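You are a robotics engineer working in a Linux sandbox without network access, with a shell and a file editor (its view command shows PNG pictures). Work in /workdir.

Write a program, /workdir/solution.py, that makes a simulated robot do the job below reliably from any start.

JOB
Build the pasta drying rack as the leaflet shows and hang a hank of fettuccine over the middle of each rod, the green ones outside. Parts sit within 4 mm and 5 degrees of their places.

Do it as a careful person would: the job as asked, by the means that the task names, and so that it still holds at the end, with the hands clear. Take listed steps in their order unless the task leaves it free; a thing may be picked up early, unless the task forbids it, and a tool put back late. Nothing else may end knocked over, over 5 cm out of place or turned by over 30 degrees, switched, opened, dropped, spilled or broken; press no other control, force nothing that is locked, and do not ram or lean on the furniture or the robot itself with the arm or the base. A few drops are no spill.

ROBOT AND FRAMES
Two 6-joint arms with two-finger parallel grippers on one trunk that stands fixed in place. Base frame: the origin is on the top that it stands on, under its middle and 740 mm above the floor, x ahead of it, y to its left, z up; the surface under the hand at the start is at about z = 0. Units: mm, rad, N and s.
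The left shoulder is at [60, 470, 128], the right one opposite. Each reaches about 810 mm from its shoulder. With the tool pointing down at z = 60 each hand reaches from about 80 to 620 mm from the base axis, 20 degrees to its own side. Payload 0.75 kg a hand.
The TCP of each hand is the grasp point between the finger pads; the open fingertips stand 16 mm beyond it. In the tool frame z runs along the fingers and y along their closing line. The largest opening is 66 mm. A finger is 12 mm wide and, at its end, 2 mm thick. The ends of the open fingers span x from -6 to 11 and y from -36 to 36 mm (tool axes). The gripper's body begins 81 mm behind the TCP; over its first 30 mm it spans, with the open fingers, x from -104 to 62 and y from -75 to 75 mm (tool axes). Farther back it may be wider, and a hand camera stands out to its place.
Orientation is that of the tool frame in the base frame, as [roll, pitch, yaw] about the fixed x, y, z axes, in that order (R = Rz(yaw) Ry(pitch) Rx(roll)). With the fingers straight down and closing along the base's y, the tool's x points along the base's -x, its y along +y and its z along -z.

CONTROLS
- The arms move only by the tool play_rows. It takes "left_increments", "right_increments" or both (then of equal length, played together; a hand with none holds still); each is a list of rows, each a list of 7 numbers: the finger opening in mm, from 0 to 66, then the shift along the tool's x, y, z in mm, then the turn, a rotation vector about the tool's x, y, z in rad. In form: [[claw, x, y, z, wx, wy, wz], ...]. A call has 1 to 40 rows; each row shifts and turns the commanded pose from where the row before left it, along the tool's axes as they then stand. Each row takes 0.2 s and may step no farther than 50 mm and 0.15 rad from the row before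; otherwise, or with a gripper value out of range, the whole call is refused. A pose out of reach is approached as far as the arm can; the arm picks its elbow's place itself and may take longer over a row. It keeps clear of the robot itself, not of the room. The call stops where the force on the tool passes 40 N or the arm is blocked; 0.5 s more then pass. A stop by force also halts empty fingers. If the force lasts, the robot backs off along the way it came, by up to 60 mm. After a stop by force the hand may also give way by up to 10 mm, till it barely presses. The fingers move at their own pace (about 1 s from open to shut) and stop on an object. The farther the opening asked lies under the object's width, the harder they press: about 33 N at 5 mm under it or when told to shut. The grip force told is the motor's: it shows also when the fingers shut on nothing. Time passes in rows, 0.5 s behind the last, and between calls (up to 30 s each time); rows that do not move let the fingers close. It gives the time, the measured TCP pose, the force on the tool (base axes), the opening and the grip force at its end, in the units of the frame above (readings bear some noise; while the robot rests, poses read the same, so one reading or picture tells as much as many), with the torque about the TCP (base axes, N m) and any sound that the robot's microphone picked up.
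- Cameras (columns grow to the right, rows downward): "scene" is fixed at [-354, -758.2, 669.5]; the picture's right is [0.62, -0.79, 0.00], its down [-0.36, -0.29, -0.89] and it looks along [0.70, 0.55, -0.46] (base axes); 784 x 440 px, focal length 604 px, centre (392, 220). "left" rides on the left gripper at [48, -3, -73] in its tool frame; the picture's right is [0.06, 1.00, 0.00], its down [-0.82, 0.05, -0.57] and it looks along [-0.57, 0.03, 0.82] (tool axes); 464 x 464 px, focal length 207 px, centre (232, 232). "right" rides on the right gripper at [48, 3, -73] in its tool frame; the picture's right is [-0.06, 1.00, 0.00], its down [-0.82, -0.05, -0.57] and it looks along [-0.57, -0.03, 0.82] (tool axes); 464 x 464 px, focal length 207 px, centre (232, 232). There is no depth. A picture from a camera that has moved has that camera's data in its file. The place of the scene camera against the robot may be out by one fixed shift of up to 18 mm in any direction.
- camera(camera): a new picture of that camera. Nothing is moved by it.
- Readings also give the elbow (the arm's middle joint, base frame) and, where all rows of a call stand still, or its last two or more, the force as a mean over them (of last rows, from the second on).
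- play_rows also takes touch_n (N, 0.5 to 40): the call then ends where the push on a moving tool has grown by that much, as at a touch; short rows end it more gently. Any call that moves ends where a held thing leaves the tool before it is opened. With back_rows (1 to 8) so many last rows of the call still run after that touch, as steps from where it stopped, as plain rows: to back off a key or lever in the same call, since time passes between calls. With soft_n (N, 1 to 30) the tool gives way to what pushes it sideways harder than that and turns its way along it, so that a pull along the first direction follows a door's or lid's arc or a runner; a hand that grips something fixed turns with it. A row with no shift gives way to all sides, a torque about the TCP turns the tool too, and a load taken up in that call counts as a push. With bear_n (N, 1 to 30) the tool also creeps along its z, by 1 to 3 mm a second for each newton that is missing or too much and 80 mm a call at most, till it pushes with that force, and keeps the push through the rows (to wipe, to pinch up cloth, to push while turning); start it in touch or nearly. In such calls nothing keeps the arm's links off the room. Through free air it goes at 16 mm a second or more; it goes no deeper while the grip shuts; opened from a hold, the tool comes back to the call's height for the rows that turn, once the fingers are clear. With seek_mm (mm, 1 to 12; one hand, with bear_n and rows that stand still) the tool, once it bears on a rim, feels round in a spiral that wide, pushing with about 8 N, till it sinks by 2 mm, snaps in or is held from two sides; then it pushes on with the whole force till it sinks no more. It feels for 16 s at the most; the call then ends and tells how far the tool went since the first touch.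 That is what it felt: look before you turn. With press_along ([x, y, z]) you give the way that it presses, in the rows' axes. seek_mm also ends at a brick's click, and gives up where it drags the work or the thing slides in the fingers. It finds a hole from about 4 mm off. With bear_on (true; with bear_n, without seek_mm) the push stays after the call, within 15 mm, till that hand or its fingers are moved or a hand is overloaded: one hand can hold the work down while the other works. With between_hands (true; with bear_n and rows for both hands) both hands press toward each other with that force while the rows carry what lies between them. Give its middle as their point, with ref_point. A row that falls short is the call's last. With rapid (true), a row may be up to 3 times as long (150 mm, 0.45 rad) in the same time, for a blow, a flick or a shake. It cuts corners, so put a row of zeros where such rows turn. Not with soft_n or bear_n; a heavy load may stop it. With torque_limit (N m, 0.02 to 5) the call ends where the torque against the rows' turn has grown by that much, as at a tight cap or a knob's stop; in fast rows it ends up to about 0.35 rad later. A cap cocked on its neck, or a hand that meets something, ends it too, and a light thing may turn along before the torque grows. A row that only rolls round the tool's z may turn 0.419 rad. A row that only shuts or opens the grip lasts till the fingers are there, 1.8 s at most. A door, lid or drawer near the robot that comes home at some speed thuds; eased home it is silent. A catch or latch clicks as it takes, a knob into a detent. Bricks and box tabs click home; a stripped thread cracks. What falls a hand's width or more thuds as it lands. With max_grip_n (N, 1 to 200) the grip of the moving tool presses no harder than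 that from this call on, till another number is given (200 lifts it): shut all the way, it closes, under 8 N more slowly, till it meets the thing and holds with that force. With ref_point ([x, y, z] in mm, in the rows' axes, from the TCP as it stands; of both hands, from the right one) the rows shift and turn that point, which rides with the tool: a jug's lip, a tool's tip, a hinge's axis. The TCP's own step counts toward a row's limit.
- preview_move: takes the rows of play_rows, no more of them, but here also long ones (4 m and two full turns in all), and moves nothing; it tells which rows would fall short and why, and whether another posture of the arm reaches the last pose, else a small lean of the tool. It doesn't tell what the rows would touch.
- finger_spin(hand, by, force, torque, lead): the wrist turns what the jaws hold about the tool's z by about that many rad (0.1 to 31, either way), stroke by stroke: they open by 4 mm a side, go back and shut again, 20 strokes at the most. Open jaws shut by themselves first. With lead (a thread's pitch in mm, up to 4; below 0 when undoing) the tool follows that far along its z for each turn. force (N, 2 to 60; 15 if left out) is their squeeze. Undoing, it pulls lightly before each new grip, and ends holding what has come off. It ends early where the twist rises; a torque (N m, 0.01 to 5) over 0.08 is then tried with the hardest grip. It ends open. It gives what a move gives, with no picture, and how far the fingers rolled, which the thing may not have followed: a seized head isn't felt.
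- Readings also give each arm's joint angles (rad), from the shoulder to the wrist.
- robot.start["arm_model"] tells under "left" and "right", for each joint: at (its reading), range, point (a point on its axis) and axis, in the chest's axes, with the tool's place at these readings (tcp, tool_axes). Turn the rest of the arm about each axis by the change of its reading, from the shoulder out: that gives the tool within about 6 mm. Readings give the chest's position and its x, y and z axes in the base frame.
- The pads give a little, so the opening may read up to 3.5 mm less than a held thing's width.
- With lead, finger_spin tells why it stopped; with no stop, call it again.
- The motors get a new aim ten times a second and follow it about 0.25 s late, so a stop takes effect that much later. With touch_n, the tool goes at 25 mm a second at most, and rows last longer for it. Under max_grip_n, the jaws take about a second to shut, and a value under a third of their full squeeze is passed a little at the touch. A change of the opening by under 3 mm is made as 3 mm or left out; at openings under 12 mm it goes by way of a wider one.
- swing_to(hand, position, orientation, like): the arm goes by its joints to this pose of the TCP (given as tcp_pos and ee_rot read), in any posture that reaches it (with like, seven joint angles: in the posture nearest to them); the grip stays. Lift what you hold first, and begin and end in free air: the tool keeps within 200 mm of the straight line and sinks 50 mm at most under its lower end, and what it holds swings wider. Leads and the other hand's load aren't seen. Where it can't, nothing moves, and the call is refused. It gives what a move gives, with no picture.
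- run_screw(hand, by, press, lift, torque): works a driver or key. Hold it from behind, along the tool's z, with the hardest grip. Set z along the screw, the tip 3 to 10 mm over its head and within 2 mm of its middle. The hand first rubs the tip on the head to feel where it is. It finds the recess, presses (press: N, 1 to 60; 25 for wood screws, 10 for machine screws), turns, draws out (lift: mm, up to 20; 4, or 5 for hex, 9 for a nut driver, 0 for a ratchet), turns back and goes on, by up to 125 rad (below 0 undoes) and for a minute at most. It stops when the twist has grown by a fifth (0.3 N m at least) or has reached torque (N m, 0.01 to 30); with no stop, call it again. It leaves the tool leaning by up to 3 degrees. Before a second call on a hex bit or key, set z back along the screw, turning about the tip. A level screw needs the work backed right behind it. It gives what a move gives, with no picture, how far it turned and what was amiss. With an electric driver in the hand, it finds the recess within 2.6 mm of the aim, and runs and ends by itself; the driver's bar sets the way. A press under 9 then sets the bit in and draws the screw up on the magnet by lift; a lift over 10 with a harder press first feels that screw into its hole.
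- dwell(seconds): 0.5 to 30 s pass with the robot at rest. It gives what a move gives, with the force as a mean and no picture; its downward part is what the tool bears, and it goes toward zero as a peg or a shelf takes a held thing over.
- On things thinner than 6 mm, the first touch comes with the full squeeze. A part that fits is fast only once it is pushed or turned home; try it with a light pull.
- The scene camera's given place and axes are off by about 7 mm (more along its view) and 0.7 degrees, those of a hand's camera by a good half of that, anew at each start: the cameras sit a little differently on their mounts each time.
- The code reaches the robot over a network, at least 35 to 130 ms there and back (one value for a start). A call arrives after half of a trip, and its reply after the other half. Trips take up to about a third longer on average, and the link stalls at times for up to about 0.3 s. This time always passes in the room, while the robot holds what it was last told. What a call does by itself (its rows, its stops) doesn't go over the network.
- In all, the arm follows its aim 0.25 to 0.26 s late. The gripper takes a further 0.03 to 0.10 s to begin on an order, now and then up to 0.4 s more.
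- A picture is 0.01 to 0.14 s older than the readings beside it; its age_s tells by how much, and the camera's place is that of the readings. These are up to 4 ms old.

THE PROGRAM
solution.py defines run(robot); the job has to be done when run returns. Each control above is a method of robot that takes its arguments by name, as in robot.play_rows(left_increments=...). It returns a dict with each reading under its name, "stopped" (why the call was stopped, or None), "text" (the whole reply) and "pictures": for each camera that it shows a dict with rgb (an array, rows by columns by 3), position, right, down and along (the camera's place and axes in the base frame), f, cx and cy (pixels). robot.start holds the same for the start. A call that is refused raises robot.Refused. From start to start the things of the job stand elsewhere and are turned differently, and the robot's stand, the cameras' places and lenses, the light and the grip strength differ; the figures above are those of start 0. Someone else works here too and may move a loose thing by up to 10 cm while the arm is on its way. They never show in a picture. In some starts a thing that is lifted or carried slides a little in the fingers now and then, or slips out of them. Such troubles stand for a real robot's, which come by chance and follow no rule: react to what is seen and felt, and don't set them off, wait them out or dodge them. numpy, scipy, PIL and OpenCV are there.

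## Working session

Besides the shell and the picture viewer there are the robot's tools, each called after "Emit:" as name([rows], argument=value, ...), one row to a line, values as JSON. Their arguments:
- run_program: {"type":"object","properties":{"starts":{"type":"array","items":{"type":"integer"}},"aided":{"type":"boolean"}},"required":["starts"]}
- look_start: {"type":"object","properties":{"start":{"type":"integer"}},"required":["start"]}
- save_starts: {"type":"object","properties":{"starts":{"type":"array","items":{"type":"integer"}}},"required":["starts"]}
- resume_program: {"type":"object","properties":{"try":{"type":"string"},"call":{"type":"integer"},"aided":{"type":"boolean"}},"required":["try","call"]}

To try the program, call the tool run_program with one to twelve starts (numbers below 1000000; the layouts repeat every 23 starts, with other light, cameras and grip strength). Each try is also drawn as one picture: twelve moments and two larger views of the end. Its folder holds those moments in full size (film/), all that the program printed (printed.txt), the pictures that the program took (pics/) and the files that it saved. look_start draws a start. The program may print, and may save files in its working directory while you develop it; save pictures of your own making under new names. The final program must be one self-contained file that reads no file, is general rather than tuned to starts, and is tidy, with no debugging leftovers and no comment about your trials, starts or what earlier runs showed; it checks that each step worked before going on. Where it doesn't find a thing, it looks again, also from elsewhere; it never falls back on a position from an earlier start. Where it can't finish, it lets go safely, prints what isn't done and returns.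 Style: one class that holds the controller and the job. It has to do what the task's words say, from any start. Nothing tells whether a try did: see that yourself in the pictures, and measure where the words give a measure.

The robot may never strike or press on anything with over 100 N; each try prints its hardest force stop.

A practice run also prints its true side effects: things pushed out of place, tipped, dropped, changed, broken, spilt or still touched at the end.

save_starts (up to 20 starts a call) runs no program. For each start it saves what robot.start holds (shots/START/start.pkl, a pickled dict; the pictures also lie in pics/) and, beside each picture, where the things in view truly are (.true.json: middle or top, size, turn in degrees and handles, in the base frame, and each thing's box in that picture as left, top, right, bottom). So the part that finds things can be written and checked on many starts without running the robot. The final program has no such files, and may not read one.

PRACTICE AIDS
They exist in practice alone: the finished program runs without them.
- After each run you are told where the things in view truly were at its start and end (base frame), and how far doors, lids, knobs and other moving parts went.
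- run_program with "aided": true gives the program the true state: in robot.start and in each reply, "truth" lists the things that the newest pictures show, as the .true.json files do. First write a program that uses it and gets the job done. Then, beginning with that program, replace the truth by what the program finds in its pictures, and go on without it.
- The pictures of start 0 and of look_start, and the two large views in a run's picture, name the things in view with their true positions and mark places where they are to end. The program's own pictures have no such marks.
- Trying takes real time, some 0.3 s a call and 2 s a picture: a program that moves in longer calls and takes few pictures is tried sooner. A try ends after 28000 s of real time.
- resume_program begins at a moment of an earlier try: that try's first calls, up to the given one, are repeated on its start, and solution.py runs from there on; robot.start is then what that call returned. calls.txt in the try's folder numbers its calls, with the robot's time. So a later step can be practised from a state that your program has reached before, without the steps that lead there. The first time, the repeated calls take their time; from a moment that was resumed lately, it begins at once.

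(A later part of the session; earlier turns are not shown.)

```bash
cd /workdir && ls && wc -l src/*.py && cmp solution.py solution_039.py && echo same && cat src/d_core.py
```

```text
__pycache__
bench.py
build.sh
cal0.pkl
cal0.py
cal1.pkl
cal1.py
cal2.py
col.pkl
col.py
col2.py
col3.pkl
col3.py
col4.py
counter
crop.py
dev.py
dev_021.py
ds.py
ds0.pkl
ds1.pkl
ds2.py
dsf.pkl
e1.py
e2.py
e3.py
e4.py
e5.py
e6.py
ed.py
endst.py
exp_full021.py
exp_job.py
exp_post.py
ext.py
final.sh
fing.pkl
fing.py
fr.py
fr2.py
gb.py
gb2.py
hk.py
ih.py
jd.py
kin.py
kin0.py
lay.py
lay2.py
lb.pkl
lb.py
lb2.py
lb3.py
log2.txt
lq.py
mo.py
mont.py
mv.py
mv2.py
mv3.py
o1.txt
o2.txt
p.py
p1.txt
p120.pkl
p2.txt
pics
plan0.py
rack.py
raw.py
rb.pkl
rb.py
rb.sh
reach.py
replay.py
rf.py
rh.py
rp.py
rp2.py
rpw
runs
rv.py
s1.py
s2.py
s3.py
s4.py
s5.py
s6.py
s7.py
s8.py
shape.py
shots
sim0.py
sl.py
snap.py
solution.py
solution_028.py
solution_036.py
solution_039.py
solution_dev.py
src
src_021
src_027
src_030
src_031
src_032
src_033
src_034
src_037
st.py
start0
summ.py
t.py
t1.py
t2.py
tb.pkl
tb.py
v
vis0.py
vw.py
   253 src/a_geom.py
   246 src/b_arm.py
   160 src/c_vision.py
   328 src/c_xsearch.py
   516 src/d_core.py
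   182 src/e_find.py
   206 src/f_plan.py
   384 src/g_job.py
  2275 total
same


# ---------------------------------------------------------------- the job

PATIENCE = 30  # steps that may pass without headway; a bump counts as five more


class Trouble(Exception):
    """A step did not go as it should."""


class RackBuilder:
    """Holds the estimate of the scene, drives the arms and does the job."""

    OFFSET_SD = np.array([1.3, 0.8, 0.8, 2.7, 2.2, 3.5]) * DEG
    FLEX = np.array([0, 0, 0, 8, 8, 0]) / 1000
    FLEX_SD = np.array([0, 1.5, 3, 8, 8, 0]) / 1000
    SLACK_SD = np.array([0.002, 0.002, 0.002, 0.004, 0.003, 0.004])
    MOUNT_SD = np.array([3.5, 4, 5, 0.005, 0.005, 0.005])
    SAG = np.array([0, 2.2, 2.6, 9.7, 1.7, 0]) / 1000
    FRICTION = np.array([2.2, 3.8, 2.8, 2.2, 3.6, 2.6]) / 1000
    LOAD_FRICTION = np.array([0, 1.2, 1.2, 0, 0, 0]) / 1000
    REVERSAL = np.array([0.7, 2, 2.5, 3, 3, 3]) / 1000

    def __init__(self, robot):
        self.robot = robot
        self.random = np.random.default_rng(0)
        self.hands = [self.make_hand(name, robot.start) for name in ("left", "right")]
        self.read(robot.start)
        for hand in self.hands:
            hand.aim = hand.measured_at = hand.reading
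            hand.command = hand.reading - 0.75 * self.SAG * gravity_torques(hand.shoulder, hand.reading)
        self.clear_estimate()

    def make_hand(self, name, start):
        joints = start["arm_model"][name]
        sign = np.sign(joints["axis"][0][2])
        return Record(name=name, shoulder=np.add(start["chest position"], joints["point"][1]),
                      signs=np.array([sign, 1, 1, sign, 1, sign]), claw=66.0, load=None, grip=None, focus=0 * Z,
                      given_mount=inverse(self.reported_pose(name, start)) @ camera_pose(start["pictures"][name]),
                      way=np.zeros(6), rest=np.zeros(6))

    def other(self, hand):
        return self.hands[hand is self.hands[0]]

    # ------------------------------------------------------------ the estimate

    def clear_estimate(self):
        """Knows nothing of the scene. Till it is surveyed, the hands stay high and away from the back."""
        self.covariance = np.zeros((0, 0))
        for hand in self.hands:
            hand.errors, hand.mount = np.outer((0, 1, 0), self.FLEX), hand.given_mount
            hand.slot = self.add_states(np.diag(np.r_[self.OFFSET_SD, self.FLEX_SD, self.SLACK_SD, self.MOUNT_SD] ** 2))
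        self.eyes = [Record(pose=np.eye(4), slot=self.add_states(np.zeros((6, 6)))) for _ in range(4)]
        self.parts, self.steps, self.base, self.target = [], [], None, None
        self.floor, self.fences, self.patience = 200.0, WALLS, PATIENCE

    def add_states(self, covariance):
        n = len(self.covariance)
        self.covariance = np.pad(self.covariance, (0, len(covariance)))
        self.covariance[n:, n:] = covariance
        return np.arange(n, len(self.covariance))

    def add_part(self, kind, T, covariance, ground=None):
        part = Record(kind=kind, shape=MODELS[kind], holder=None, seat=None, quality=None, lost=False, finder=None,
                      searches=0, failures=0, bad_grips=[], slot=self.add_states(np.zeros((6, 6))))
        self.parts.append(part)
        self.reset(part, T, covariance, ground=ground)
        return part

    def reset(self, part, T, covariance, holder=None, ground=None):
        """Starts a part's estimate anew at pose T, fixed to a hand, to another part or to the room."""
        if part.holder:
            part.holder.load = None
        if part.seat:
            part.seat.part = None
        if holder:
            holder.load = part
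        part.holder, part.ground, part.seat, part.doubts, part.lift, part.checked = holder, ground, None, 0, LIFT, False
        part.pose = inverse(self.frame(part)) @ T
        self.transform(part.slot, np.zeros((6, 6)), covariance)

    @staticmethod
    def lodge(part, seat, to_stay):
        """Notes that a part sits in a seat, to stay there or to be lifted out again."""
        part.lift = FITS[part.kind].rise
        if to_stay:
            part.seat, seat.part = seat, part

    def transform(self, slot, J, noise):
        """Maps the errors of six states by J and adds noise to them."""
        self.covariance[slot] = J @ self.covariance[slot]
        self.covariance[:, slot] = self.covariance[:, slot] @ J.T
        self.covariance[np.ix_(slot, slot)] += noise

    def loosen(self, part, covariance):
        self.transform(part.slot, np.eye(6), covariance)

    def jostle(self):
        """Allows for the rack having been nudged, and for its parts having shifted within their play."""
        self.loosen(self.base, spread(self.base.pose, 0.6, 0, 0, 0.15))
        for part in self.parts:
            if part.seat:
                fit, home = FITS[part.kind], part.seat.home
                pivot = adjoint(shift(fit.pivot))
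                part.pose = part.pose @ motion(np.clip(0.15 * twist_between(part.pose, home), -0.6, 0.6))
                self.transform(part.slot, 0.85 * np.eye(6), 0.28 * pivot @ fit.slack @ pivot.T)

    @staticmethod
    def reported_pose(name, reply):
        return pose(Rotation.from_euler("xyz", reply[name + "_ee_rot"]).as_matrix(), reply[name + "_tcp_pos"])

    def read(self, reply):
        """Takes from a reply the fingers' openings, and the joint angles that give the tools' poses."""
        for hand in self.hands:
            hand.width = reply[hand.name + "_gripper_width"]
            q = np.delete(reply[hand.name + "_joint angles"], 2) * hand.signs
            for _ in range(2):
                miss = twist_between(forward(hand.shoulder, q), self.reported_pose(hand.name, reply))
                q = q + np.linalg.solve(tool_twists(hand.shoulder, q), miss)
            hand.reading = q

    @staticmethod
    def slack_kept(hand, q):
        """The share of each joint's slack, as last measured, that still holds in posture q."""
        return np.exp(-np.abs(q - hand.measured_at) / 0.3 - norm(q - hand.measured_at) / 0.8)

    def age_slack(self, hand):
        keep = 0.97 * self.slack_kept(hand, hand.reading)
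        hand.errors[2] *= keep
        self.transform(hand.slot[12:18], np.diag(keep), np.diag((1 - keep ** 2) * self.SLACK_SD ** 2))
        hand.measured_at = hand.reading

    def joint_error(self, hand, q):
        return (hand.errors[0] + hand.errors[1] * gravity_torques(hand.shoulder, q)
                + hand.errors[2] * self.slack_kept(hand, q))

    def joints(self, hand):
        return hand.reading + self.joint_error(hand, hand.reading)

    def tool(self, hand):
        return forward(hand.shoulder, self.joints(hand))

    def camera(self, hand):
        return self.tool(hand) @ hand.mount

    def frame(self, part):
        return self.tool(part.holder) if part.holder else self.where(part.ground) if part.ground else np.eye(4)

    def where(self, part):
        return self.frame(part) @ part.pose

    def tool_jacobian(self, hand):
        twists = joint_twists(hand.shoulder, self.joints(hand))
        J = np.zeros((6, len(self.covariance)))
        J[:, hand.slot[:18]] = np.hstack([twists, twists * gravity_torques(hand.shoulder, hand.reading), twists])
        return J

    def camera_jacobian(self, hand):
        J = self.tool_jacobian(hand)
        J[:, hand.slot[18:]] = adjoint(self.camera(hand))
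        return J

    def part_jacobian(self, part):
        J = (self.tool_jacobian(part.holder) if part.holder else self.part_jacobian(part.ground) if part.ground
             else np.zeros((6, len(self.covariance))))
        J[:, part.slot] = adjoint(self.where(part))
        return J

    def sight_jacobian(self, hand, part):
        """How the states move a part, in its own axes, against a hand's camera."""
        return adjoint(inverse(self.where(part))) @ (self.part_jacobian(part) - self.camera_jacobian(hand))

    def update(self, A, fit, floor):
        """Kalman update by an edge fit; A maps the states to the fitted twist."""
        damping = np.linalg.inv(np.eye(6) + fit.information @ floor)
        information, evidence = damping @ fit.information, damping @ fit.evidence
        PA = self.covariance @ A.T
        gain = PA @ np.linalg.inv(np.eye(6) + information @ A @ PA)
        step = gain @ evidence
        self.covariance -= gain @ information @ PA.T
        self.covariance = (self.covariance + self.covariance.T) / 2
        for hand in self.hands:
            hand.errors += step[hand.slot[:18]].reshape(3, 6)
            hand.mount = hand.mount @ motion(step[hand.slot[18:]])
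        for thing in self.parts + self.eyes:
            thing.pose = thing.pose @ motion(step[thing.slot])

    def add_eye(self, hand):
        """Keeps a camera's present pose among the states, so that later pictures correct it too."""
        eye = Record(pose=self.camera(hand), slot=self.eyes.pop(0).slot)
        J = adjoint(inverse(eye.pose)) @ self.camera_jacobian(hand)
        self.covariance[eye.slot] = J @ self.covariance
        self.covariance[:, eye.slot] = self.covariance @ J.T
        self.eyes.append(eye)
        return eye

    # ------------------------------------------------------------ looking

    def mask_robot(self, view, hand):
        """Marks in the view's depth image what the hand's own fingers and the other arm hide."""
        balls = moved(inverse(view.eye.pose), self.arm_balls(self.other(hand)))
        cells = np.stack(np.meshgrid(*[np.arange(1.5, n, 4) for n in view.size]), -1)
        rays = unit(np.dstack([(cells - view.centre) / view.f, np.ones(cells.shape[:2])])).astype(np.float32)
        along = rays @ balls[:, :3].T.astype(np.float32)
        inside = np.square(balls[:, 3] + 1) + np.square(along) - np.square(balls[:, :3]).sum(1)
        reach = np.where((inside > 0) & (along > 0), along - np.sqrt(np.abs(inside)), np.inf).min(-1)
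        depth = cv2.erode((reach * rays[..., 2]).astype(np.float32), np.ones((2, 2)))
        view.depth = cv2.resize(depth, tuple(view.size.tolist()), interpolation=cv2.INTER_NEAREST)
        for hull in FINGER_HULLS:
            for side in (1, -1):
                points = apply(inverse(hand.mount), (hull + Y * hand.width / 2) * [1, side, 1])
                outline = cv2.convexHull(np.rint(project(view, points)).astype(np.int32))
                cv2.fillConvexPoly(view.depth, outline, 0)
                cv2.polylines(view.depth, [outline], True, 0, 5)
        rail = project(view, apply(inverse(hand.mount), np.array([17.0, 0, -75])))
        view.depth[max(int(rail[1]) - 12, 380):] = 0

    def fit_fingers(self, view, hand):
        """Finds where the camera sits on the hand from the outline of the empty fingers."""
        ends = FINGER_EDGES + Y * hand.width / 2
        edges = [(edge, [Z, -Z], False) for edge in np.vstack([ends, ends * [1, -1, 1]])]
        shape = model([box((0, 1), (0, 1), (0, 1))], edges)
        M = inverse(hand.mount)
        A = np.zeros((6, len(self.covariance)))
        A[:, hand.slot[18:]] = -adjoint(hand.mount)
        fit = fit_edges(view, shape, M, A @ self.covariance @ A.T)
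        if fit and fit.quality > 0.5:
            self.update(A, fit, np.diag([0.3, 0.1, 0.3, 0.003, 0.003, 0.003]) ** 2)

    def occluders(self, part, camera):
        back = inverse(camera)
        T = self.where(part)
        solids = []
        for thing in self.parts:
            if thing is not part and not thing.lost:
                U = self.where(thing)
                sight, at = T[:3, 3] - camera[:3, 3], U[:3, 3] - camera[:3, 3]
                aside = at - sight * np.clip(at @ sight / (sight @ sight), 0, 1)
                if norm(aside) < thing.shape.radius + part.shape.radius:
                    solids.append((thing.shape.boxes, back @ U))
        return solids

    def leeway(self, part, far=False):
        """How a part may have moved unseen: slid down or turned in the fingers, slid along its rod,
        or been nudged where it lies."""
        if part.holder:
            J = adjoint(inverse(part.pose) @ shift(8 * Z))
            down = np.r_[self.tool(part.holder)[2, :3] * [1, 0, 1], 0 * Z]
            slide = np.diag(np.square([2.5, 0.5, 2.5, 1.5 * DEG, (15 if far else 5) * DEG, DEG]))
            return J @ (slide + np.outer(down, down) * (13 if far else 4) ** 2) @ J.T
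        if part.seat and part.kind.endswith("hank"):
            return np.diag(np.square([9, 2, 1, 2 * DEG, DEG, DEG]))
        if part.kind not in FITS:
            return spread(self.where(part), 5, 0, 0, 2)
        return spread(self.where(part), 4, 2, 2.5, 3)

    def measure(self, view, hand, part):
        """Fits one part to a view and, if the fit is good, updates the estimate by it. A part
        that is held or fits poorly is fitted again as if it had moved."""
        camera, A = self.camera(hand), self.sight_jacobian(hand, part)
        M, doubt, others = inverse(camera) @ self.where(part), A @ self.covariance @ A.T, self.occluders(part, camera)
        vague = np.trace(doubt[:3, :3]) > 14 ** 2
        fit = None if vague and part.kind in FITS else fit_edges(view, part.shape, M, doubt, others)
        if fit is None or fit.count < (30 if vague else 12):
            return
        leeways = ([self.leeway(part), self.leeway(part, far=True)] if part.holder
                   else [self.leeway(part)] if fit.quality < 0.75 and fit.count >= 30 else [])
        for leeway in leeways:
            again = fit.quality < 0.9 and fit_edges(view, part.shape, M, doubt + leeway, others)
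            to_beat = max(fit.quality + (0.07 if part.holder else 0.14), 0.62)
            if again and again.quality - 0.006 * again.surprise > to_beat:
                self.loosen(part, leeway)
                fit = again
        view.fits.append((part, fit))
        if fit.edges > 1:
            part.quality = np.average([fit.quality, 0.75], weights=[fit.count, 15])
            part.doubts = 0 if fit.quality > 0.7 else part.doubts + (fit.quality < 0.5 and fit.count >= 25)
        if fit.quality >= 0.55:
            sight = apply(M, fit.points).mean(0) @ M[:3, :3]
            level, turn = MODEL_ERRORS.get(part.kind, (0.1, 0.001))
            floor = np.diag(np.repeat([level, turn], 3) ** 2)
            floor[:3, :3] += np.outer(sight, sight) * (0.05 if part.holder is hand else 0.25 / part.shape.girth) ** 2
            self.update(A, fit, floor)

    def look(self, hand, calibrate=False):
        """Takes a picture with a hand's camera and fits all known parts to it, sure ones first."""
        view = make_view(self.robot.camera(camera=hand.name)["pictures"][hand.name])
        for either in self.hands:
            self.age_slack(either)
        if calibrate:
            self.fit_fingers(view, hand)
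        view.eye = self.add_eye(hand)
        self.mask_robot(view, hand)
        for part in self.parts:
            part.quality = None
            if part.holder:
                self.loosen(part, np.diag(np.repeat([0.1, 0.001], 3) ** 2))
        self.measure_all(view, hand, self.parts)
        if hand.load and (hand.load.quality or 1) < 0.58 and hand.load.doubts < 5:
            self.search_in_hand(view, hand)
        return view

    def search_in_hand(self, view, hand):
        """Looks for a held part that has slid or turned far between the fingers; the step must then be planned anew."""
        part = hand.load
        found = search_between_pads(part.kind, view, self.where(part), self.tool(hand) @ shift(8 * Z), self.random)
        if found.quality > 0.68:
            self.reset(part, found.pose, self.leeway(part), hand)
            self.measure(view, hand, part)
        else:
            part.doubts += 1
        raise Trouble(f"the {part.kind} has shifted in the fingers")

    def measure_all(self, view, hand, parts):
        """Till the base has tied the two arms' frames together, each hand measures only what it has found."""
        for part in sorted(parts, key=lambda part: (part.doubts, part.kind != "base", -part.shape.radius)):
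            known = self.steps or (part.ground or part).finder is hand
            if known and not part.lost and norm((self.where(part) - view.eye.pose)[:3, 3]) < 520:
                self.measure(view, hand, part)

    # ------------------------------------------------------------ clearance

    def arm_balls(self, hand):
        q = self.joints(hand)
        return np.vstack([link_balls(hand.shoulder, q), foot_balls(hand.shoulder),
                          moved(forward(hand.shoulder, q), gripper_balls(hand.width))])

    def solids(self, but=()):
        """What the arms keep clear of; while the leaflet's place is unsure, that is all the back of the table."""
        known = [part for part in self.parts if not part.lost]
        back = [] if self.steps and any(part.kind == "leaflet" for part in known) else [BACK_OF_TABLE]
        return self.fences + back + [(part.shape.boxes, self.where(part)) for part in known
                                     if all(part is not other for other in but)]

    def clearance_test(self, hand, opening, solids, carried=None, alone=False):
        """A function that gives the arm's least gap to the room in a posture."""
        own = gripper_balls(opening)
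        if carried is not None:
            own = np.vstack([own, carried])
        other = self.other(hand)
        robot = np.vstack([TRUNK_BALLS, foot_balls(other.shoulder) if alone else self.arm_balls(other)])
        foot = foot_balls(hand.shoulder)

        def gap(q):
            tool = moved(forward(hand.shoulder, q), own)
            balls = np.vstack([tool, link_balls(hand.shoulder, q)])
            return min(gap_to_solids(balls, solids), (tool[:, 2] - tool[:, 3]).min() - self.floor,
                       gap_between(balls, robot) - 12, gap_between(tool, foot))
        return gap

    def clearance_now(self, hand):
        load = hand.load
        return self.clearance_test(hand, max(hand.claw, hand.width), self.solids(but=[load]),
                                   moved(load.pose, part_balls(load.shape)) if load else None)

    def route(self, hand, goal):
        """A collision-free way in joint space from where the arm is to the goal, or None."""
        start, gap = self.joints(hand), self.clearance_now(hand)
        reach = np.array([550, 550, 400, 200, 220, 120])
        ends = [(q, min(gap(q), 22) - 2) for q in (start, goal)]
        known = {}

        def free(a, b):
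            key = a.tobytes() + b.tobytes()
            if key not in known:
                path = np.linspace(a, b, int(norm((b - a) * reach) / 18) + 2)
                order = np.argsort(np.arange(len(path)) * 0.618 % 1)
                known[key] = all(gap(q) > min([20] + [g + 0.12 * norm((q - end) * reach) for end, g in ends])
                                 for q in path[order])
            return known[key]

        def raised(q, by):
            T = forward(hand.shoulder, q)
            straight_up, drawn_out = (solve(hand.shoulder, shift(400 * by * way) @ T)
                                      for way in (Z, T[:3, 2] * [-1, -1, 0]))
            return [q] if not by else [up for up in (straight_up, q - by * np.eye(6)[1], drawn_out) if up is not None]

        lifts = (0, 0.1, 0.2, 0.35, 0.5, 0.7)
        for a, b in sorted(((a, b) for a in lifts for b in lifts), key=sum):
            for first in raised(start, a):
                for last in raised(goal, b):
                    if free(start, first) and free(last, goal) and free(first, last):
                        return [first, last, goal]
        for _ in range(300):
            first, last = (np.clip(q + self.random.normal(size=6) * 0.3 - 0.3 * np.eye(6)[1], JOINT_LOW, JOINT_HIGH)
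                           for q in (start, goal))
            if free(start, first) and free(last, goal) and free(first, last):
                return [first, last, goal]
        return None

    # ------------------------------------------------------------ moving

    def play(self, hand, commands, **options):
        """Sends joint commands, one a row, as the tool's steps between them."""
        for i in range(0, len(commands), 40):
            poses = [forward(hand.shoulder, q) for q in [hand.command, *commands[i:i + 40]]]
            rows = [[float(hand.claw), *twist_between(A, B).tolist()] for A, B in zip(poses, poses[1:])]
            reply = self.robot.play_rows(**{hand.name + "_increments": rows}, **options)
            hand.command = np.array(commands[i:i + 40][-1])
            self.read(reply)
            if reply["stopped"] or "out of reach" in reply["text"]:
                hand.command = hand.aim = hand.reading
                self.patience -= 5 * any(word in (reply["stopped"] or "") for word in ("force", "blocked"))
                raise Trouble(f"the {hand.name} arm was stopped: {reply['stopped'] or 'out of reach'}")
            if hand.load and not hand.claw and not self.grips(hand):
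                raise Trouble(f"the {hand.load.kind} has left the {hand.name} hand")

    @staticmethod
    def grips(hand):
        return -5 < hand.width - hand.grip.width < 4

    def lead(self, hand, q):
        """How far the command must be ahead of the joints, against their sag and friction."""
        torque = gravity_torques(hand.shoulder, q)
        return (self.FRICTION + self.LOAD_FRICTION * np.abs(torque)) * hand.way - self.SAG * torque

    def follow(self, hand, path, pace, free=True):
        """Moves through true joint angles at `pace` mm a row. What the arm falls short by in
        free air is added to the next commands."""
        corners, way_length = [hand.command], norm(path[-1] - self.joints(hand))
        for q in path:
            wanted = q - self.joint_error(hand, q)
            hand.rest = hand.rest * np.exp(-norm(wanted + hand.rest - hand.aim) / 0.7)
            hand.way = np.clip(hand.way + (wanted + hand.rest - hand.aim) / self.REVERSAL, -1, 1)
            hand.aim = wanted + hand.rest
            corners.append(hand.aim + self.lead(hand, wanted))
        fine = np.vstack([np.linspace(a, b, int(np.abs(b - a).max() / 0.03) + 2) for a, b in zip(corners, corners[1:])])
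        poses = [forward(hand.shoulder, q) for q in fine]
        steps = [twist_between(A, B) for A, B in zip(poses, poses[1:])]
        length = np.r_[0, np.cumsum([max(norm(s[:3]), 300 * norm(s[3:]), 200 * np.abs(dq).max(), 1e-9)
                                     for s, dq in zip(steps, np.diff(fine, axis=0))])]
        rows = int(length[-1] / pace) + 1
        strides = np.r_[0.35, 0.7, np.ones(rows - 1), 0.6, 0.3] if rows > 2 else np.ones(rows)
        marks = np.cumsum(strides) / strides.sum() * length[-1]
        self.play(hand, np.array([np.interp(marks, length, column) for column in fine.T]).T)
        if free:
            tip = shift(apply(hand.load.pose, hand.focus) if hand.load else 0 * Z)
            twists = adjoint(inverse(tip)) @ tool_twists(hand.shoulder, wanted)
            miss = np.clip(twists @ (wanted - hand.reading), *np.outer((-1, 1), np.repeat([6, 0.02], 3)))
            gains = np.repeat([0.45 if way_length > 0.15 else 0.75, 0.2], 3)
            hand.rest = hand.rest + np.linalg.solve(twists, gains * miss)

    def travel(self, hand, goal):
        """Moves to a posture by a clear way; tells whether there is one."""
        path = self.route(hand, goal)
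        if path:
            self.follow(hand, path, 30 if hand.load else 40)
        return bool(path)

    def glide(self, hand, T, pace=14.0, free=True):
        """Moves the tool in a straight line to pose T."""
        start = self.tool(hand)
        twist = twist_between(start, T)
        count = int(norm(twist[:3]) / 15) + 1
        path = [solve(hand.shoulder, start @ motion(twist * (i + 1) / count), 0.04) for i in range(count)]
        if path[-1] is None:
            raise Trouble(f"the {hand.name} arm cannot reach its aim")
        self.follow(hand, [q for q in path if q is not None], pace, free)

    def settle(self, hand, T, tolerance, tries=3):
        """Glides to T and corrects until the tool is within the tolerance. If it stays short
        of T, the fingertips have met something, and it eases off."""
        rest = hand.rest
        for _ in range(tries):
            self.glide(hand, T)
            miss = twist_between(T, self.tool(hand))
            if norm(miss[:3]) < tolerance and norm(miss[3:]) < DEG:
                return
        if miss[2] < -tolerance:
            hand.rest = rest
            self.glide(hand, T @ shift((miss[2] - 1.5) * Z), free=False)

    def set_fingers(self, hand, opening, **options):
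        hand.claw = opening
        self.play(hand, [hand.command], **options)

    def withdraw(self, hand, height):
        """Takes a hand out of the work as far as the way is clear: an empty one backwards,
        and then straight up to that height."""
        gap, T, path = self.clearance_now(hand), self.tool(hand), []
        least = min(gap(self.joints(hand)), 4) - 2
        for step, count in ((-10 * T[:3, 2], 0 if hand.load or least >= 2 else 4), (10 * Z, 30)):
            for _ in range(count):
                q = solve(hand.shoulder, shift(step) @ T)
                if q is None or gap(q) < least or T[2, 3] > height:
                    break
                T = shift(step) @ T
                path.append(q)
        if path:
            self.follow(hand, path, 16)

    # ------------------------------------------------------------ the two arms

    @staticmethod
    def swept_balls(hand, postures, opening=66.0):
        grippers = [moved(forward(hand.shoulder, q), gripper_balls(opening)) for q in postures]
        return np.vstack(grippers + [link_balls(hand.shoulder, q) for q in postures])

    def park(self, hand):
        q = np.array([-0.25 * np.sign(hand.shoulder[1]), -0.55, 1.75, 0, 1.5, 0])
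        if norm(self.joints(hand) - q) > 0.15 and not self.travel(hand, q):
            raise Trouble(f"the {hand.name} arm cannot get out of the way")

    def make_way(self, hand, postures):
        """Parks the other arm if it stands near any of this arm's coming postures."""
        if gap_between(self.swept_balls(hand, postures), self.arm_balls(self.other(hand))) < 25:
            self.park(self.other(hand))

    def go(self, hand, q):
        """Travels to a posture, with the other arm parked first if it bars the way."""
        self.make_way(hand, [q])
        if not self.travel(hand, q):
            self.park(self.other(hand))
            if not self.travel(hand, q):
                raise Trouble(f"there is no clear way for the {hand.name} arm")
```

```bash
cd /workdir && cat src/e_find.py src/f_plan.py
```

```text
    # ------------------------------------------------------------ finding things

    def overlook(self, hand, point, reach, views, beside=0 * Z):
        """Looks down on a point from about that far, from a side unlike those of the earlier
        views and at right angles to the direction `beside`, and adds the new view to them."""
        options, ranges = [], (1, 1.2, max(1.3, 280 / reach))
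        for azimuth, lean, far in product(np.arange(0, 360, 15) * DEG, (5, 15, 25, 40), ranges):
            T = pose(rot_z(azimuth) @ rot_y((180 - lean) * DEG), point) @ shift(-reach * far * Z)
            q = solve(hand.shoulder, T)
            if q is not None:
                side = unit((T @ hand.mount)[:3, 3] - point)
                alike = sum(np.exp(-(norm(side - unit(view.eye.pose[:3, 3] - point)) / 0.4) ** 2) for view in views)
                cost = strain(q) + abs(lean - 15) / 40 + 2 * far + 2 * alike - 2 * norm(np.cross(side, beside)[2])
                options.append((cost + 0.2 * self.random.random(), q))
        self.park(self.other(hand))
        hand.claw = 66.0
        gap = self.clearance_now(hand)
        clear = (q for _, q in sorted(options, key=lambda option: option[0]) if gap(q) > 22)
        if not any(self.travel(hand, q) for q in islice(clear, 4)):
            raise Trouble(f"the {hand.name} camera cannot get a view")
        views.append(self.look(hand, calibrate=True))

    def sight(self, hand, part, T, view):
        """Takes in that the hand's last view shows a part at what the estimate takes for pose T."""
        information = np.diag(np.repeat([5, 1.6 * DEG], 3) ** -2.0)
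        fit = Record(information=information, evidence=information @ twist_between(self.where(part), T))
        self.update(self.sight_jacobian(hand, part), fit, np.zeros((6, 6)))
        part.lost, part.finder = False, hand
        self.measure_all(view, hand, [part])

    def add_level_part(self, kind, T):
        """Adds a thing that stands on the table, somewhere about pose T."""
        turn, height = OUTLINES[kind].rests[0]
        T = level_pose([*T[:2, 3], height], T[:3, 0] * [1, 1, 0]) @ pose(turn)
        return self.add_part(kind, T, spread(T, 60, 0.4, 0.1, 15))

    @staticmethod
    def lie_over(ground, points):
        return (np.abs(apply(inverse(ground.pose), points)[..., :2]) < OUTLINES[ground.kind].half[:2]).all()

    def ground_at(self, T):
        """The base or tray that a part at pose T lies on, if any."""
        for part in self.parts:
            if part.kind in ("base", *KITS) and not part.lost and self.lie_over(part, T[:3, 3]):
                return part
        return None

    def vacancies(self, part):
        """The seats that a part may have fallen into; a hank may land on any rod."""
        return [seat for seat in self.seats()
                if seat.kind.split()[-1] == part.kind.split()[-1] and (seat.part is None or seat.part is part)
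                and all(support.part for support in seat.supports)]

    def seat_holding(self, part, T):
        """The seat that holds a part at pose T, if any."""
        for seat in self.vacancies(part):
            goal = self.seat_pose(seat)
            aside = apply(inverse(goal), T[:3, 3]) / [60 if part.kind.endswith("hank") else 8, 8, 8]
            if norm(aside) < 1 and turn_between(part.kind, goal, nearest_twin(part.kind, T, goal)) < 10 * DEG:
                return seat
        return None

    def recognise(self, part, views, reach, least=SURE):
        """Searches the views for a part, and starts its estimate anew where it is found."""
        last = self.where(part)
        part.lost = True
        known = [(BOARD if other is self.base else other.shape.boxes, self.where(other))
                 for other in self.parts if not other.lost and other.ground is not part]
        seated = [self.seat_pose(seat) for seat in self.vacancies(part)]
        found = (search_leaflet(views, known, last[:3, 3], reach, self.random) if part.kind == "leaflet"
                 else search(part.kind, views, known, last, reach, self.random, seated))
        if found.merit < least:
            return False
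        T = nearest_twin(part.kind, found.pose, last)
        T = level_pose(T[:3, 3], T[:3, 0]) if part.kind == "rod" else T
        part.lost, part.doubts, seat = False, 0, self.seat_holding(part, T)
        if norm(T[:3, 3] - last[:3, 3]) < 4 and turn_between(part.kind, last, T) < 4 * DEG and seat is part.seat:
            return True
        part.bad_grips = []
        if part.kind not in FITS:
            T = level_pose([*T[:2, 3], last[2, 3]], T[:3, 0] * [1, 1, 0]) @ pose(OUTLINES[part.kind].rests[0][0])
            self.reset(part, T, spread(T, 5, 0.4, 0.1, 2))
        elif seat:
            T = nearest_twin(part.kind, T, self.seat_pose(seat))
            self.reset(part, T, spread(T, 3, 2, 2, 2), ground=self.base)
            self.lodge(part, seat, seat.kind == part.kind)
        else:
            self.reset(part, T, spread(T, 3, 3, 3, 3), ground=self.ground_at(T))
        return True

    def find(self, part):
        """Looks for a lost part round its last place from several sides, farther each time,
        and checks what it finds from nearer by."""
        last, small = self.where(part), part.kind in FITS
        place = last[:3, 3]
        hands = sorted((hand for hand in self.hands if not hand.load), key=lambda hand: norm(hand.shoulder - place))
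        hand, views = hands[-(part.searches == 2)], []
        part.searches += 1
        height = 2 * max(height for _, height in OUTLINES[part.kind].rests) if small else 200
        for either in self.hands:
            self.withdraw(either, height + 50)
        self.floor = height
        for _ in range(3):
            self.overlook(hand, place * [1, 1, part.seat is not None], 290, views)
        if self.recognise(part, views, 60 + 70 * part.searches, SURE - 0.07 * small) and small:
            sure = False
            try:
                for _ in range(2):
                    self.overlook(hand, self.where(part)[:3, 3], 170, views)
                sure = self.recognise(part, views[-3:], 15, SURE + 0.06)
            finally:
                if not sure:
                    self.reset(part, last, self.leeway(part))
                    part.lost = True
        self.floor = 0.0
        if part.lost:
            raise Trouble(f"a {part.kind} is not to be seen")
        self.measure_all(views[-1], hand, [part])
        part.searches = 0

    def survey_tray(self, hand, missing):
        """Finds the tray on a hand's side, and which of its parts lie in their places; so many may be missing."""
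        place, views = np.array([330, 0.6 * hand.shoulder[1], 0]), []
        kinds = [kind for kind in KITS if all(part.kind != kind for part in self.parts)]
        for least in np.linspace(0.95, 0.7, 6):
            self.overlook(hand, place, 300, views)
            fits = [search_tray(kind, views[-1], place, self.random) for kind in kinds]
            found = max(fits, key=lambda fit: fit.merit + fit.kit)
            if found.merit > SURE:
                aimed, place = place, found.pose[:3, 3] * [1, 1, 0]
                if found.kit > least and norm(place - aimed) < 50:
                    break
        else:
            raise Trouble(f"no tray is to be seen on the {hand.name}")
        tray, views = self.add_level_part(found.kind, found.pose), views[-1:]
        self.sight(hand, tray, found.pose, views[0])
        kit = [self.add_part(kind, tray.pose @ shift(at), spread(tray.pose, 1.5, 0.5, 0.7, 1), tray)
               for kind, at in KITS[tray.kind]]
        self.measure_all(views[0], hand, kit)
        for _ in range(3):
            self.overlook(hand, tray.pose[:3, 3], 290, views)
        unseen = sum(not self.recognise(part, views[1:], 0) for part in kit)
        if unseen > missing or not self.recognise(tray, views[1:], 0):
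            raise Trouble(f"the pictures of the {tray.kind} do not agree")
        return tray, views[1:]

    def survey_base(self, hand, place):
        """Finds the base with one hand's camera; the second hand thereby learns the first one's frame."""
        views = []
        if self.base:
            self.base.lost = True
        for count in range(1, 8):
            self.overlook(hand, place, 290, views)
            if count >= 3:
                known = [(part.shape.boxes, self.where(part)) for part in self.parts if not part.lost]
                near = self.base.pose if self.base else shift(place)
                found = search("base", views[-3:], known, near, 200, self.random)
                if found.merit - found.benefit > SURE:
                    self.base = self.base or self.add_level_part("base", found.pose)
                    return self.sight(hand, self.base, nearest_twin("base", found.pose, self.base.pose), views[-1])
        raise Trouble("the base is not to be seen")

    def survey(self, missing):
        """Finds the trays with their parts, the leaflet and the base."""
        self.clear_estimate()
        for hand in self.hands:
            self.look(hand, calibrate=True)
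        fences, places = list(WALLS), []
        for hand in self.hands:
            tray, views = self.survey_tray(hand, missing)
            places.append(tray.pose[:3, 3])
            fences.append(fence((150, 900), tray.pose[1, 3] + np.sign(hand.shoulder[1]) * np.array([280, 900]), 70))
            if tray.kind == "pasta tray":
                leaflet = self.add_level_part("leaflet", pose(rot_z(-np.pi / 2), places[-1] + 250 * X))
                if self.recognise(leaflet, views, 130):
                    self.loosen(leaflet, spread(leaflet.pose, 20, 0, 0, 3))
                    self.sight(hand, leaflet, leaflet.pose, views[-1])
        for hand in self.hands[::-1]:
            self.survey_base(hand, self.base.pose[:3, 3] if self.base else np.mean(places, axis=0))
        self.floor, self.fences = 0.0, fences
        self.lay_out_seats()

    # ------------------------------------------------------------ planning

    def lay_out_seats(self):
        """The leaflet's steps, each a list of seats: the places of its parts on the base."""
        def seat(kind, at, *supports):
            return Record(kind=kind, home=shift(at), supports=supports, part=None, redone=0)

        ground = Record(part=self.base)
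        posts = [seat("post", (x, 0, 89), ground) for x in (-POST_X, POST_X)]
        bars = [seat("bar", (post.home[0, 3], 0, 170.5), post) for post in posts]
        rods = [seat("rod", (0, y, 177), *bars) for y in NOTCH_Y]
        self.steps = [posts, bars, rods] + [[seat(kind, (0, rod.home[1, 3], 131), rod) for rod in pair]
                                            for kind, pair in (("yellow hank", rods[1:3]), ("green hank", rods[::3]))]

    def seats(self):
        return [seat for step in self.steps for seat in step]

    def seat_pose(self, seat):
        """Where the part of a seat belongs, given where the parts under it are."""
        home = self.base.pose @ seat.home
        if seat.kind == "post" or any(support.part is None for support in seat.supports):
            return home
        under = [self.where(support.part) for support in seat.supports]
        if seat.kind == "bar":
            return pose(home[:3, :3], apply(under[0], 81.5 * Z))
        if seat.kind == "rod":
            a, b = (apply(T, np.array([0, seat.home[1, 3], 6.7])) for T in under)
            T = level_pose((a + b) / 2, b - a)
        else:
            T = level_pose(under[0][:3, 3], under[0][:3, 0]) @ shift(-HANK_ARCH * Z)
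        return T @ shift(X * apply(inverse(T), home[:3, 3])[0] / 2)

    def choices(self, kind, makeshifts=False):
        return [(hand, grip) for hand in self.hands for grip in GRASPS[kind] if makeshifts or not grip.makeshift]

    @staticmethod
    def stance(hand, grip, T, raised, solids, cost=0.0, **more):
        """A way to hold a part at pose T: the postures there, backed off and raised. None if out of reach."""
        tool, postures = T @ grip.tool, []
        for U in (tool, tool @ shift(-BACK_OFF * Z), raised @ grip.tool):
            postures.append(solve(hand.shoulder, U))
            if postures[-1] is None or np.abs(postures[-1] - postures[0]).max() > 0.9:
                return None
        return Record(hand=hand, grip=grip, pose=T, postures=postures, solids=solids, crowding=None,
                      cost=cost + grip.cost / 2 + 2 * max(map(strain, postures)), **more)

    def crowding(self, stance):
        """A cost for how near a stance comes to other things."""
        if stance.crowding is None:
            there, back, up = stance.postures
            opened, shut = (self.clearance_test(stance.hand, width, stance.solids, alone=True)
                            for width in (stance.grip.opening, stance.grip.width))
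            gap = opened(there)
            if gap > stance.grip.least:
                gap = min(gap, opened(0.6 * there + 0.4 * back), opened(back) - 3, shut((there + up) / 2), shut(up) - 3)
            stance.crowding = 4 * max(1 - gap / 12, 0) ** 2 if gap > stance.grip.least else np.inf
        return stance.crowding

    def picks(self, parts, makeshifts=False):
        found = []
        for part in parts:
            T, solids = self.where(part), self.solids(but=[part])
            for hand, grip in self.choices(part.kind, makeshifts):
                failed = sum(hand is h and grip is g for h, g in part.bad_grips)
                if failed < 3:
                    raised, cost = shift(part.lift * Z) @ T, part.failures + 3 * failed
                    found.append(self.stance(hand, grip, T, raised, solids, cost, part=part))
        return list(filter(None, found))

    def places(self, choices, seat, solids):
        goal, fit, found = self.seat_pose(seat), FITS[seat.kind], []
        for twin, swing in product(twins(seat.kind), fit.swings):
            raised, cost = over(seat.kind, goal, fit.rise, swing) @ twin, np.abs(swing) @ [1.5, 12]
            ends = {drop: over(seat.kind, goal, drop, swing) @ twin for drop in {grip.drop for _, grip in choices}}
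            found += [self.stance(hand, grip, ends[grip.drop], raised, solids, cost, seat=seat, twin=twin, swing=swing)
                      for hand, grip in choices if not grip.makeshift]
        return list(filter(None, found))

    def cheapest(self, picks, places):
        """The cheapest pair of a pick and a place that have the same hand and grip, or None."""
        by_choice, best = {}, None
        for place in places:
            by_choice.setdefault((place.hand.name, id(place.grip)), []).append(place)
        pairs = [Record(pick=pick, place=place,
                        cost=pick.cost + place.cost + 0.3 * (1 - place.pose[2, :3] @ pick.pose[2, :3]))
                 for pick in picks for place in by_choice.get((pick.hand.name, id(pick.grip)), ())]
        for pair in sorted(pairs, key=lambda pair: pair.cost):
            if best and pair.cost >= best.cost:
                break
            for end in (pair.pick, pair.place):
                pair.cost += self.crowding(end) if np.isfinite(pair.cost) else 0
            if pair.cost < (best.cost if best else np.inf):
                best = pair
        return best

    def free_spots(self, kind, solids):
        """Random poses in which a part would rest clear of all else, on the table, the base or a tray."""
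        balls = part_balls(MODELS[kind])
        rests = [(turn @ twin[:3, :3], height) for turn, height in OUTLINES[kind].rests
                 for twin in twins(kind) if not tilt_of(twin)]
        for _ in range(2500):
            turn, height = rests[self.random.integers(len(rests))]
            yaw, x, y = self.random.uniform((0, 130, -520), (2 * np.pi, 500, 420))
            T = pose(rot_z(yaw) @ turn, (x, y, height))
            ground = self.ground_at(T)
            T[2, 3] += (24 if ground is self.base else 4) if ground else 0
            there = moved(shift(7 * Z) @ T, balls)
            if gap_to_solids(there, solids) > 5 and gap_between(there, TRUNK_BALLS) > 30:
                if not ground or self.lie_over(ground, there[:, :3]):
                    yield T

    def usable(self, stances):
        """The cheapest few stances of each sort that have room."""
        sorts = {}
        for s in sorted(stances, key=lambda s: s.cost):
            alike = sorts.setdefault((s.hand.name, s.grip.width, s.grip.depth), [])
            if len(alike) < 12 and np.isfinite(self.crowding(s)):
                alike.append(s)
        return sum(sorts.values(), [])

    def stances_at(self, T, rise, like, solids):
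        """Stances at a stop, in the hands and grips of the stances `like`."""
        found = [self.stance(hand, grip, T, shift(rise * Z) @ T, solids, seat=None) for hand, grip in choices_of(like)]
        return list(filter(None, found))

    def detour(self, picks, seat, solids):
        """The first leg of a way to a seat on which the part is set down and taken anew, or None."""
        picks, places = self.usable(picks), self.usable(self.places(self.choices(seat.kind), seat, solids))
        others = [other for other in self.seats() if other.kind == seat.kind and not other.part and other is not seat]
        stops = [(self.seat_pose(other), other) for other in others]
        stops += [(T, None) for T in self.free_spots(seat.kind, solids)]
        found = []
        for T, other in stops if picks and places else ():
            there = self.places(choices_of(picks), other, solids) if other else self.stances_at(T, LIFT, picks, solids)
            first, rise = self.cheapest(picks, there), FITS[seat.kind].rise if other else LIFT
            second = first and self.cheapest(self.stances_at(T, rise, places, solids), places)
            if second:
                first.cost += second.cost + 2 * (other is None and T[2, 3] > 50)
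                found.append(first)
                if len(found) == 12:
                    break
        return min(found, key=lambda pair: pair.cost, default=None)

    def any_stop(self, picks, kind, solids):
        """A way to take a part to some free spot, or None."""
        picks = self.usable(picks)
        plans = (self.cheapest(picks, self.stances_at(T, LIFT, picks, solids)) for T in self.free_spots(kind, solids))
        return min(islice(filter(None, plans), 12), key=lambda pair: pair.cost, default=None)

    def candidates(self, kind):
        """The loose parts of a kind, and the solids that stay. A part that lies on the base goes first,
        and then one that has strayed from its tray, before the growing rack gets in its way."""
        loose = [part for part in self.parts if part.kind == kind and not (part.seat or part.lost)]
        strays = [part for part in loose
                  if part.ground is self.base or (not part.ground and self.usable(self.picks([part], makeshifts=True)))]
        loose = sorted(strays, key=lambda part: not part.ground)[:1] or loose
        if not loose:
            for part in self.parts:
                if part.kind == kind:
                    part.searches %= 4
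            raise Trouble(f"there is no {kind} left to take")
        return loose, self.solids(but=loose if len(loose) == 1 else ())

    def choose_seat(self, seats):
        """Of a step's open seats, the one that would get hardest to fill after the others,
        or else the one that keeps the rack best in balance."""
        if len(seats) == 1:
            return seats[0]
        kind = seats[0].kind
        parts, solids = self.candidates(kind)
        picks = [self.picks([part]) for part in parts]
        moment = sum(seat.home[1, 3] for seat in self.seats() if seat.part)

        def costs(seat, more):
            places = self.places(self.choices(kind), seat, solids + more)
            return [plan.cost if (plan := self.cheapest(stances, places)) else 30 for stances in picks]

        def urgency(seat):
            others = [(MODELS[kind].boxes, self.seat_pose(other)) for other in seats if other is not seat]
            now = min(costs(seat, []))
            return np.mean(costs(seat, others)) - now + 30 * (now == 30) - abs(moment + seat.home[1, 3]) / 40

        return max(seats, key=urgency)

    def viewpoint(self, hand, targets, busy, beside):
        """A posture from which the hand's camera sees the target points, clear of the `busy`
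        balls, and if it can at right angles to the direction `beside`."""
        middle, options, solids = np.mean(targets, axis=0), [], self.solids()
        for azimuth in np.arange(0, 360, 20) * DEG:
            aligned = abs(unit(beside[:2]) @ [np.cos(azimuth), np.sin(azimuth)])
            for lean, roll, reach in product((30, 45, 60, 75), range(4), (90, 130, 190, 270)):
                R = rot_z(azimuth) @ rot_y((180 - lean) * DEG) @ rot_z(roll * np.pi / 2)
                T = pose(R, middle) @ shift((-0.1 * reach, 0, -reach))
                q = solve(hand.shoulder, T)
                if q is not None:
                    cost = strain(q) + reach / 90 + abs(lean - 55) / 60 + 1.2 * aligned ** 2
                    options.append((cost + 0.15 * norm(q - hand.reading), q, T))
        gap = self.clearance_test(hand, 66, solids, alone=True)
        for _, q, T in sorted(options, key=lambda option: option[0])[:400]:
            eye = (T @ hand.mount)[:3, 3]
            sight = np.vstack([beads(eye, target + 0.15 * (eye - target), 3) for target in targets])
            if (gap_between(self.swept_balls(hand, [q]), busy) > 30 and gap_between(sight, busy) > 3 and gap(q) > 25
                    and gap_to_solids(sight, solids) > 0):
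                return q
        return None
```

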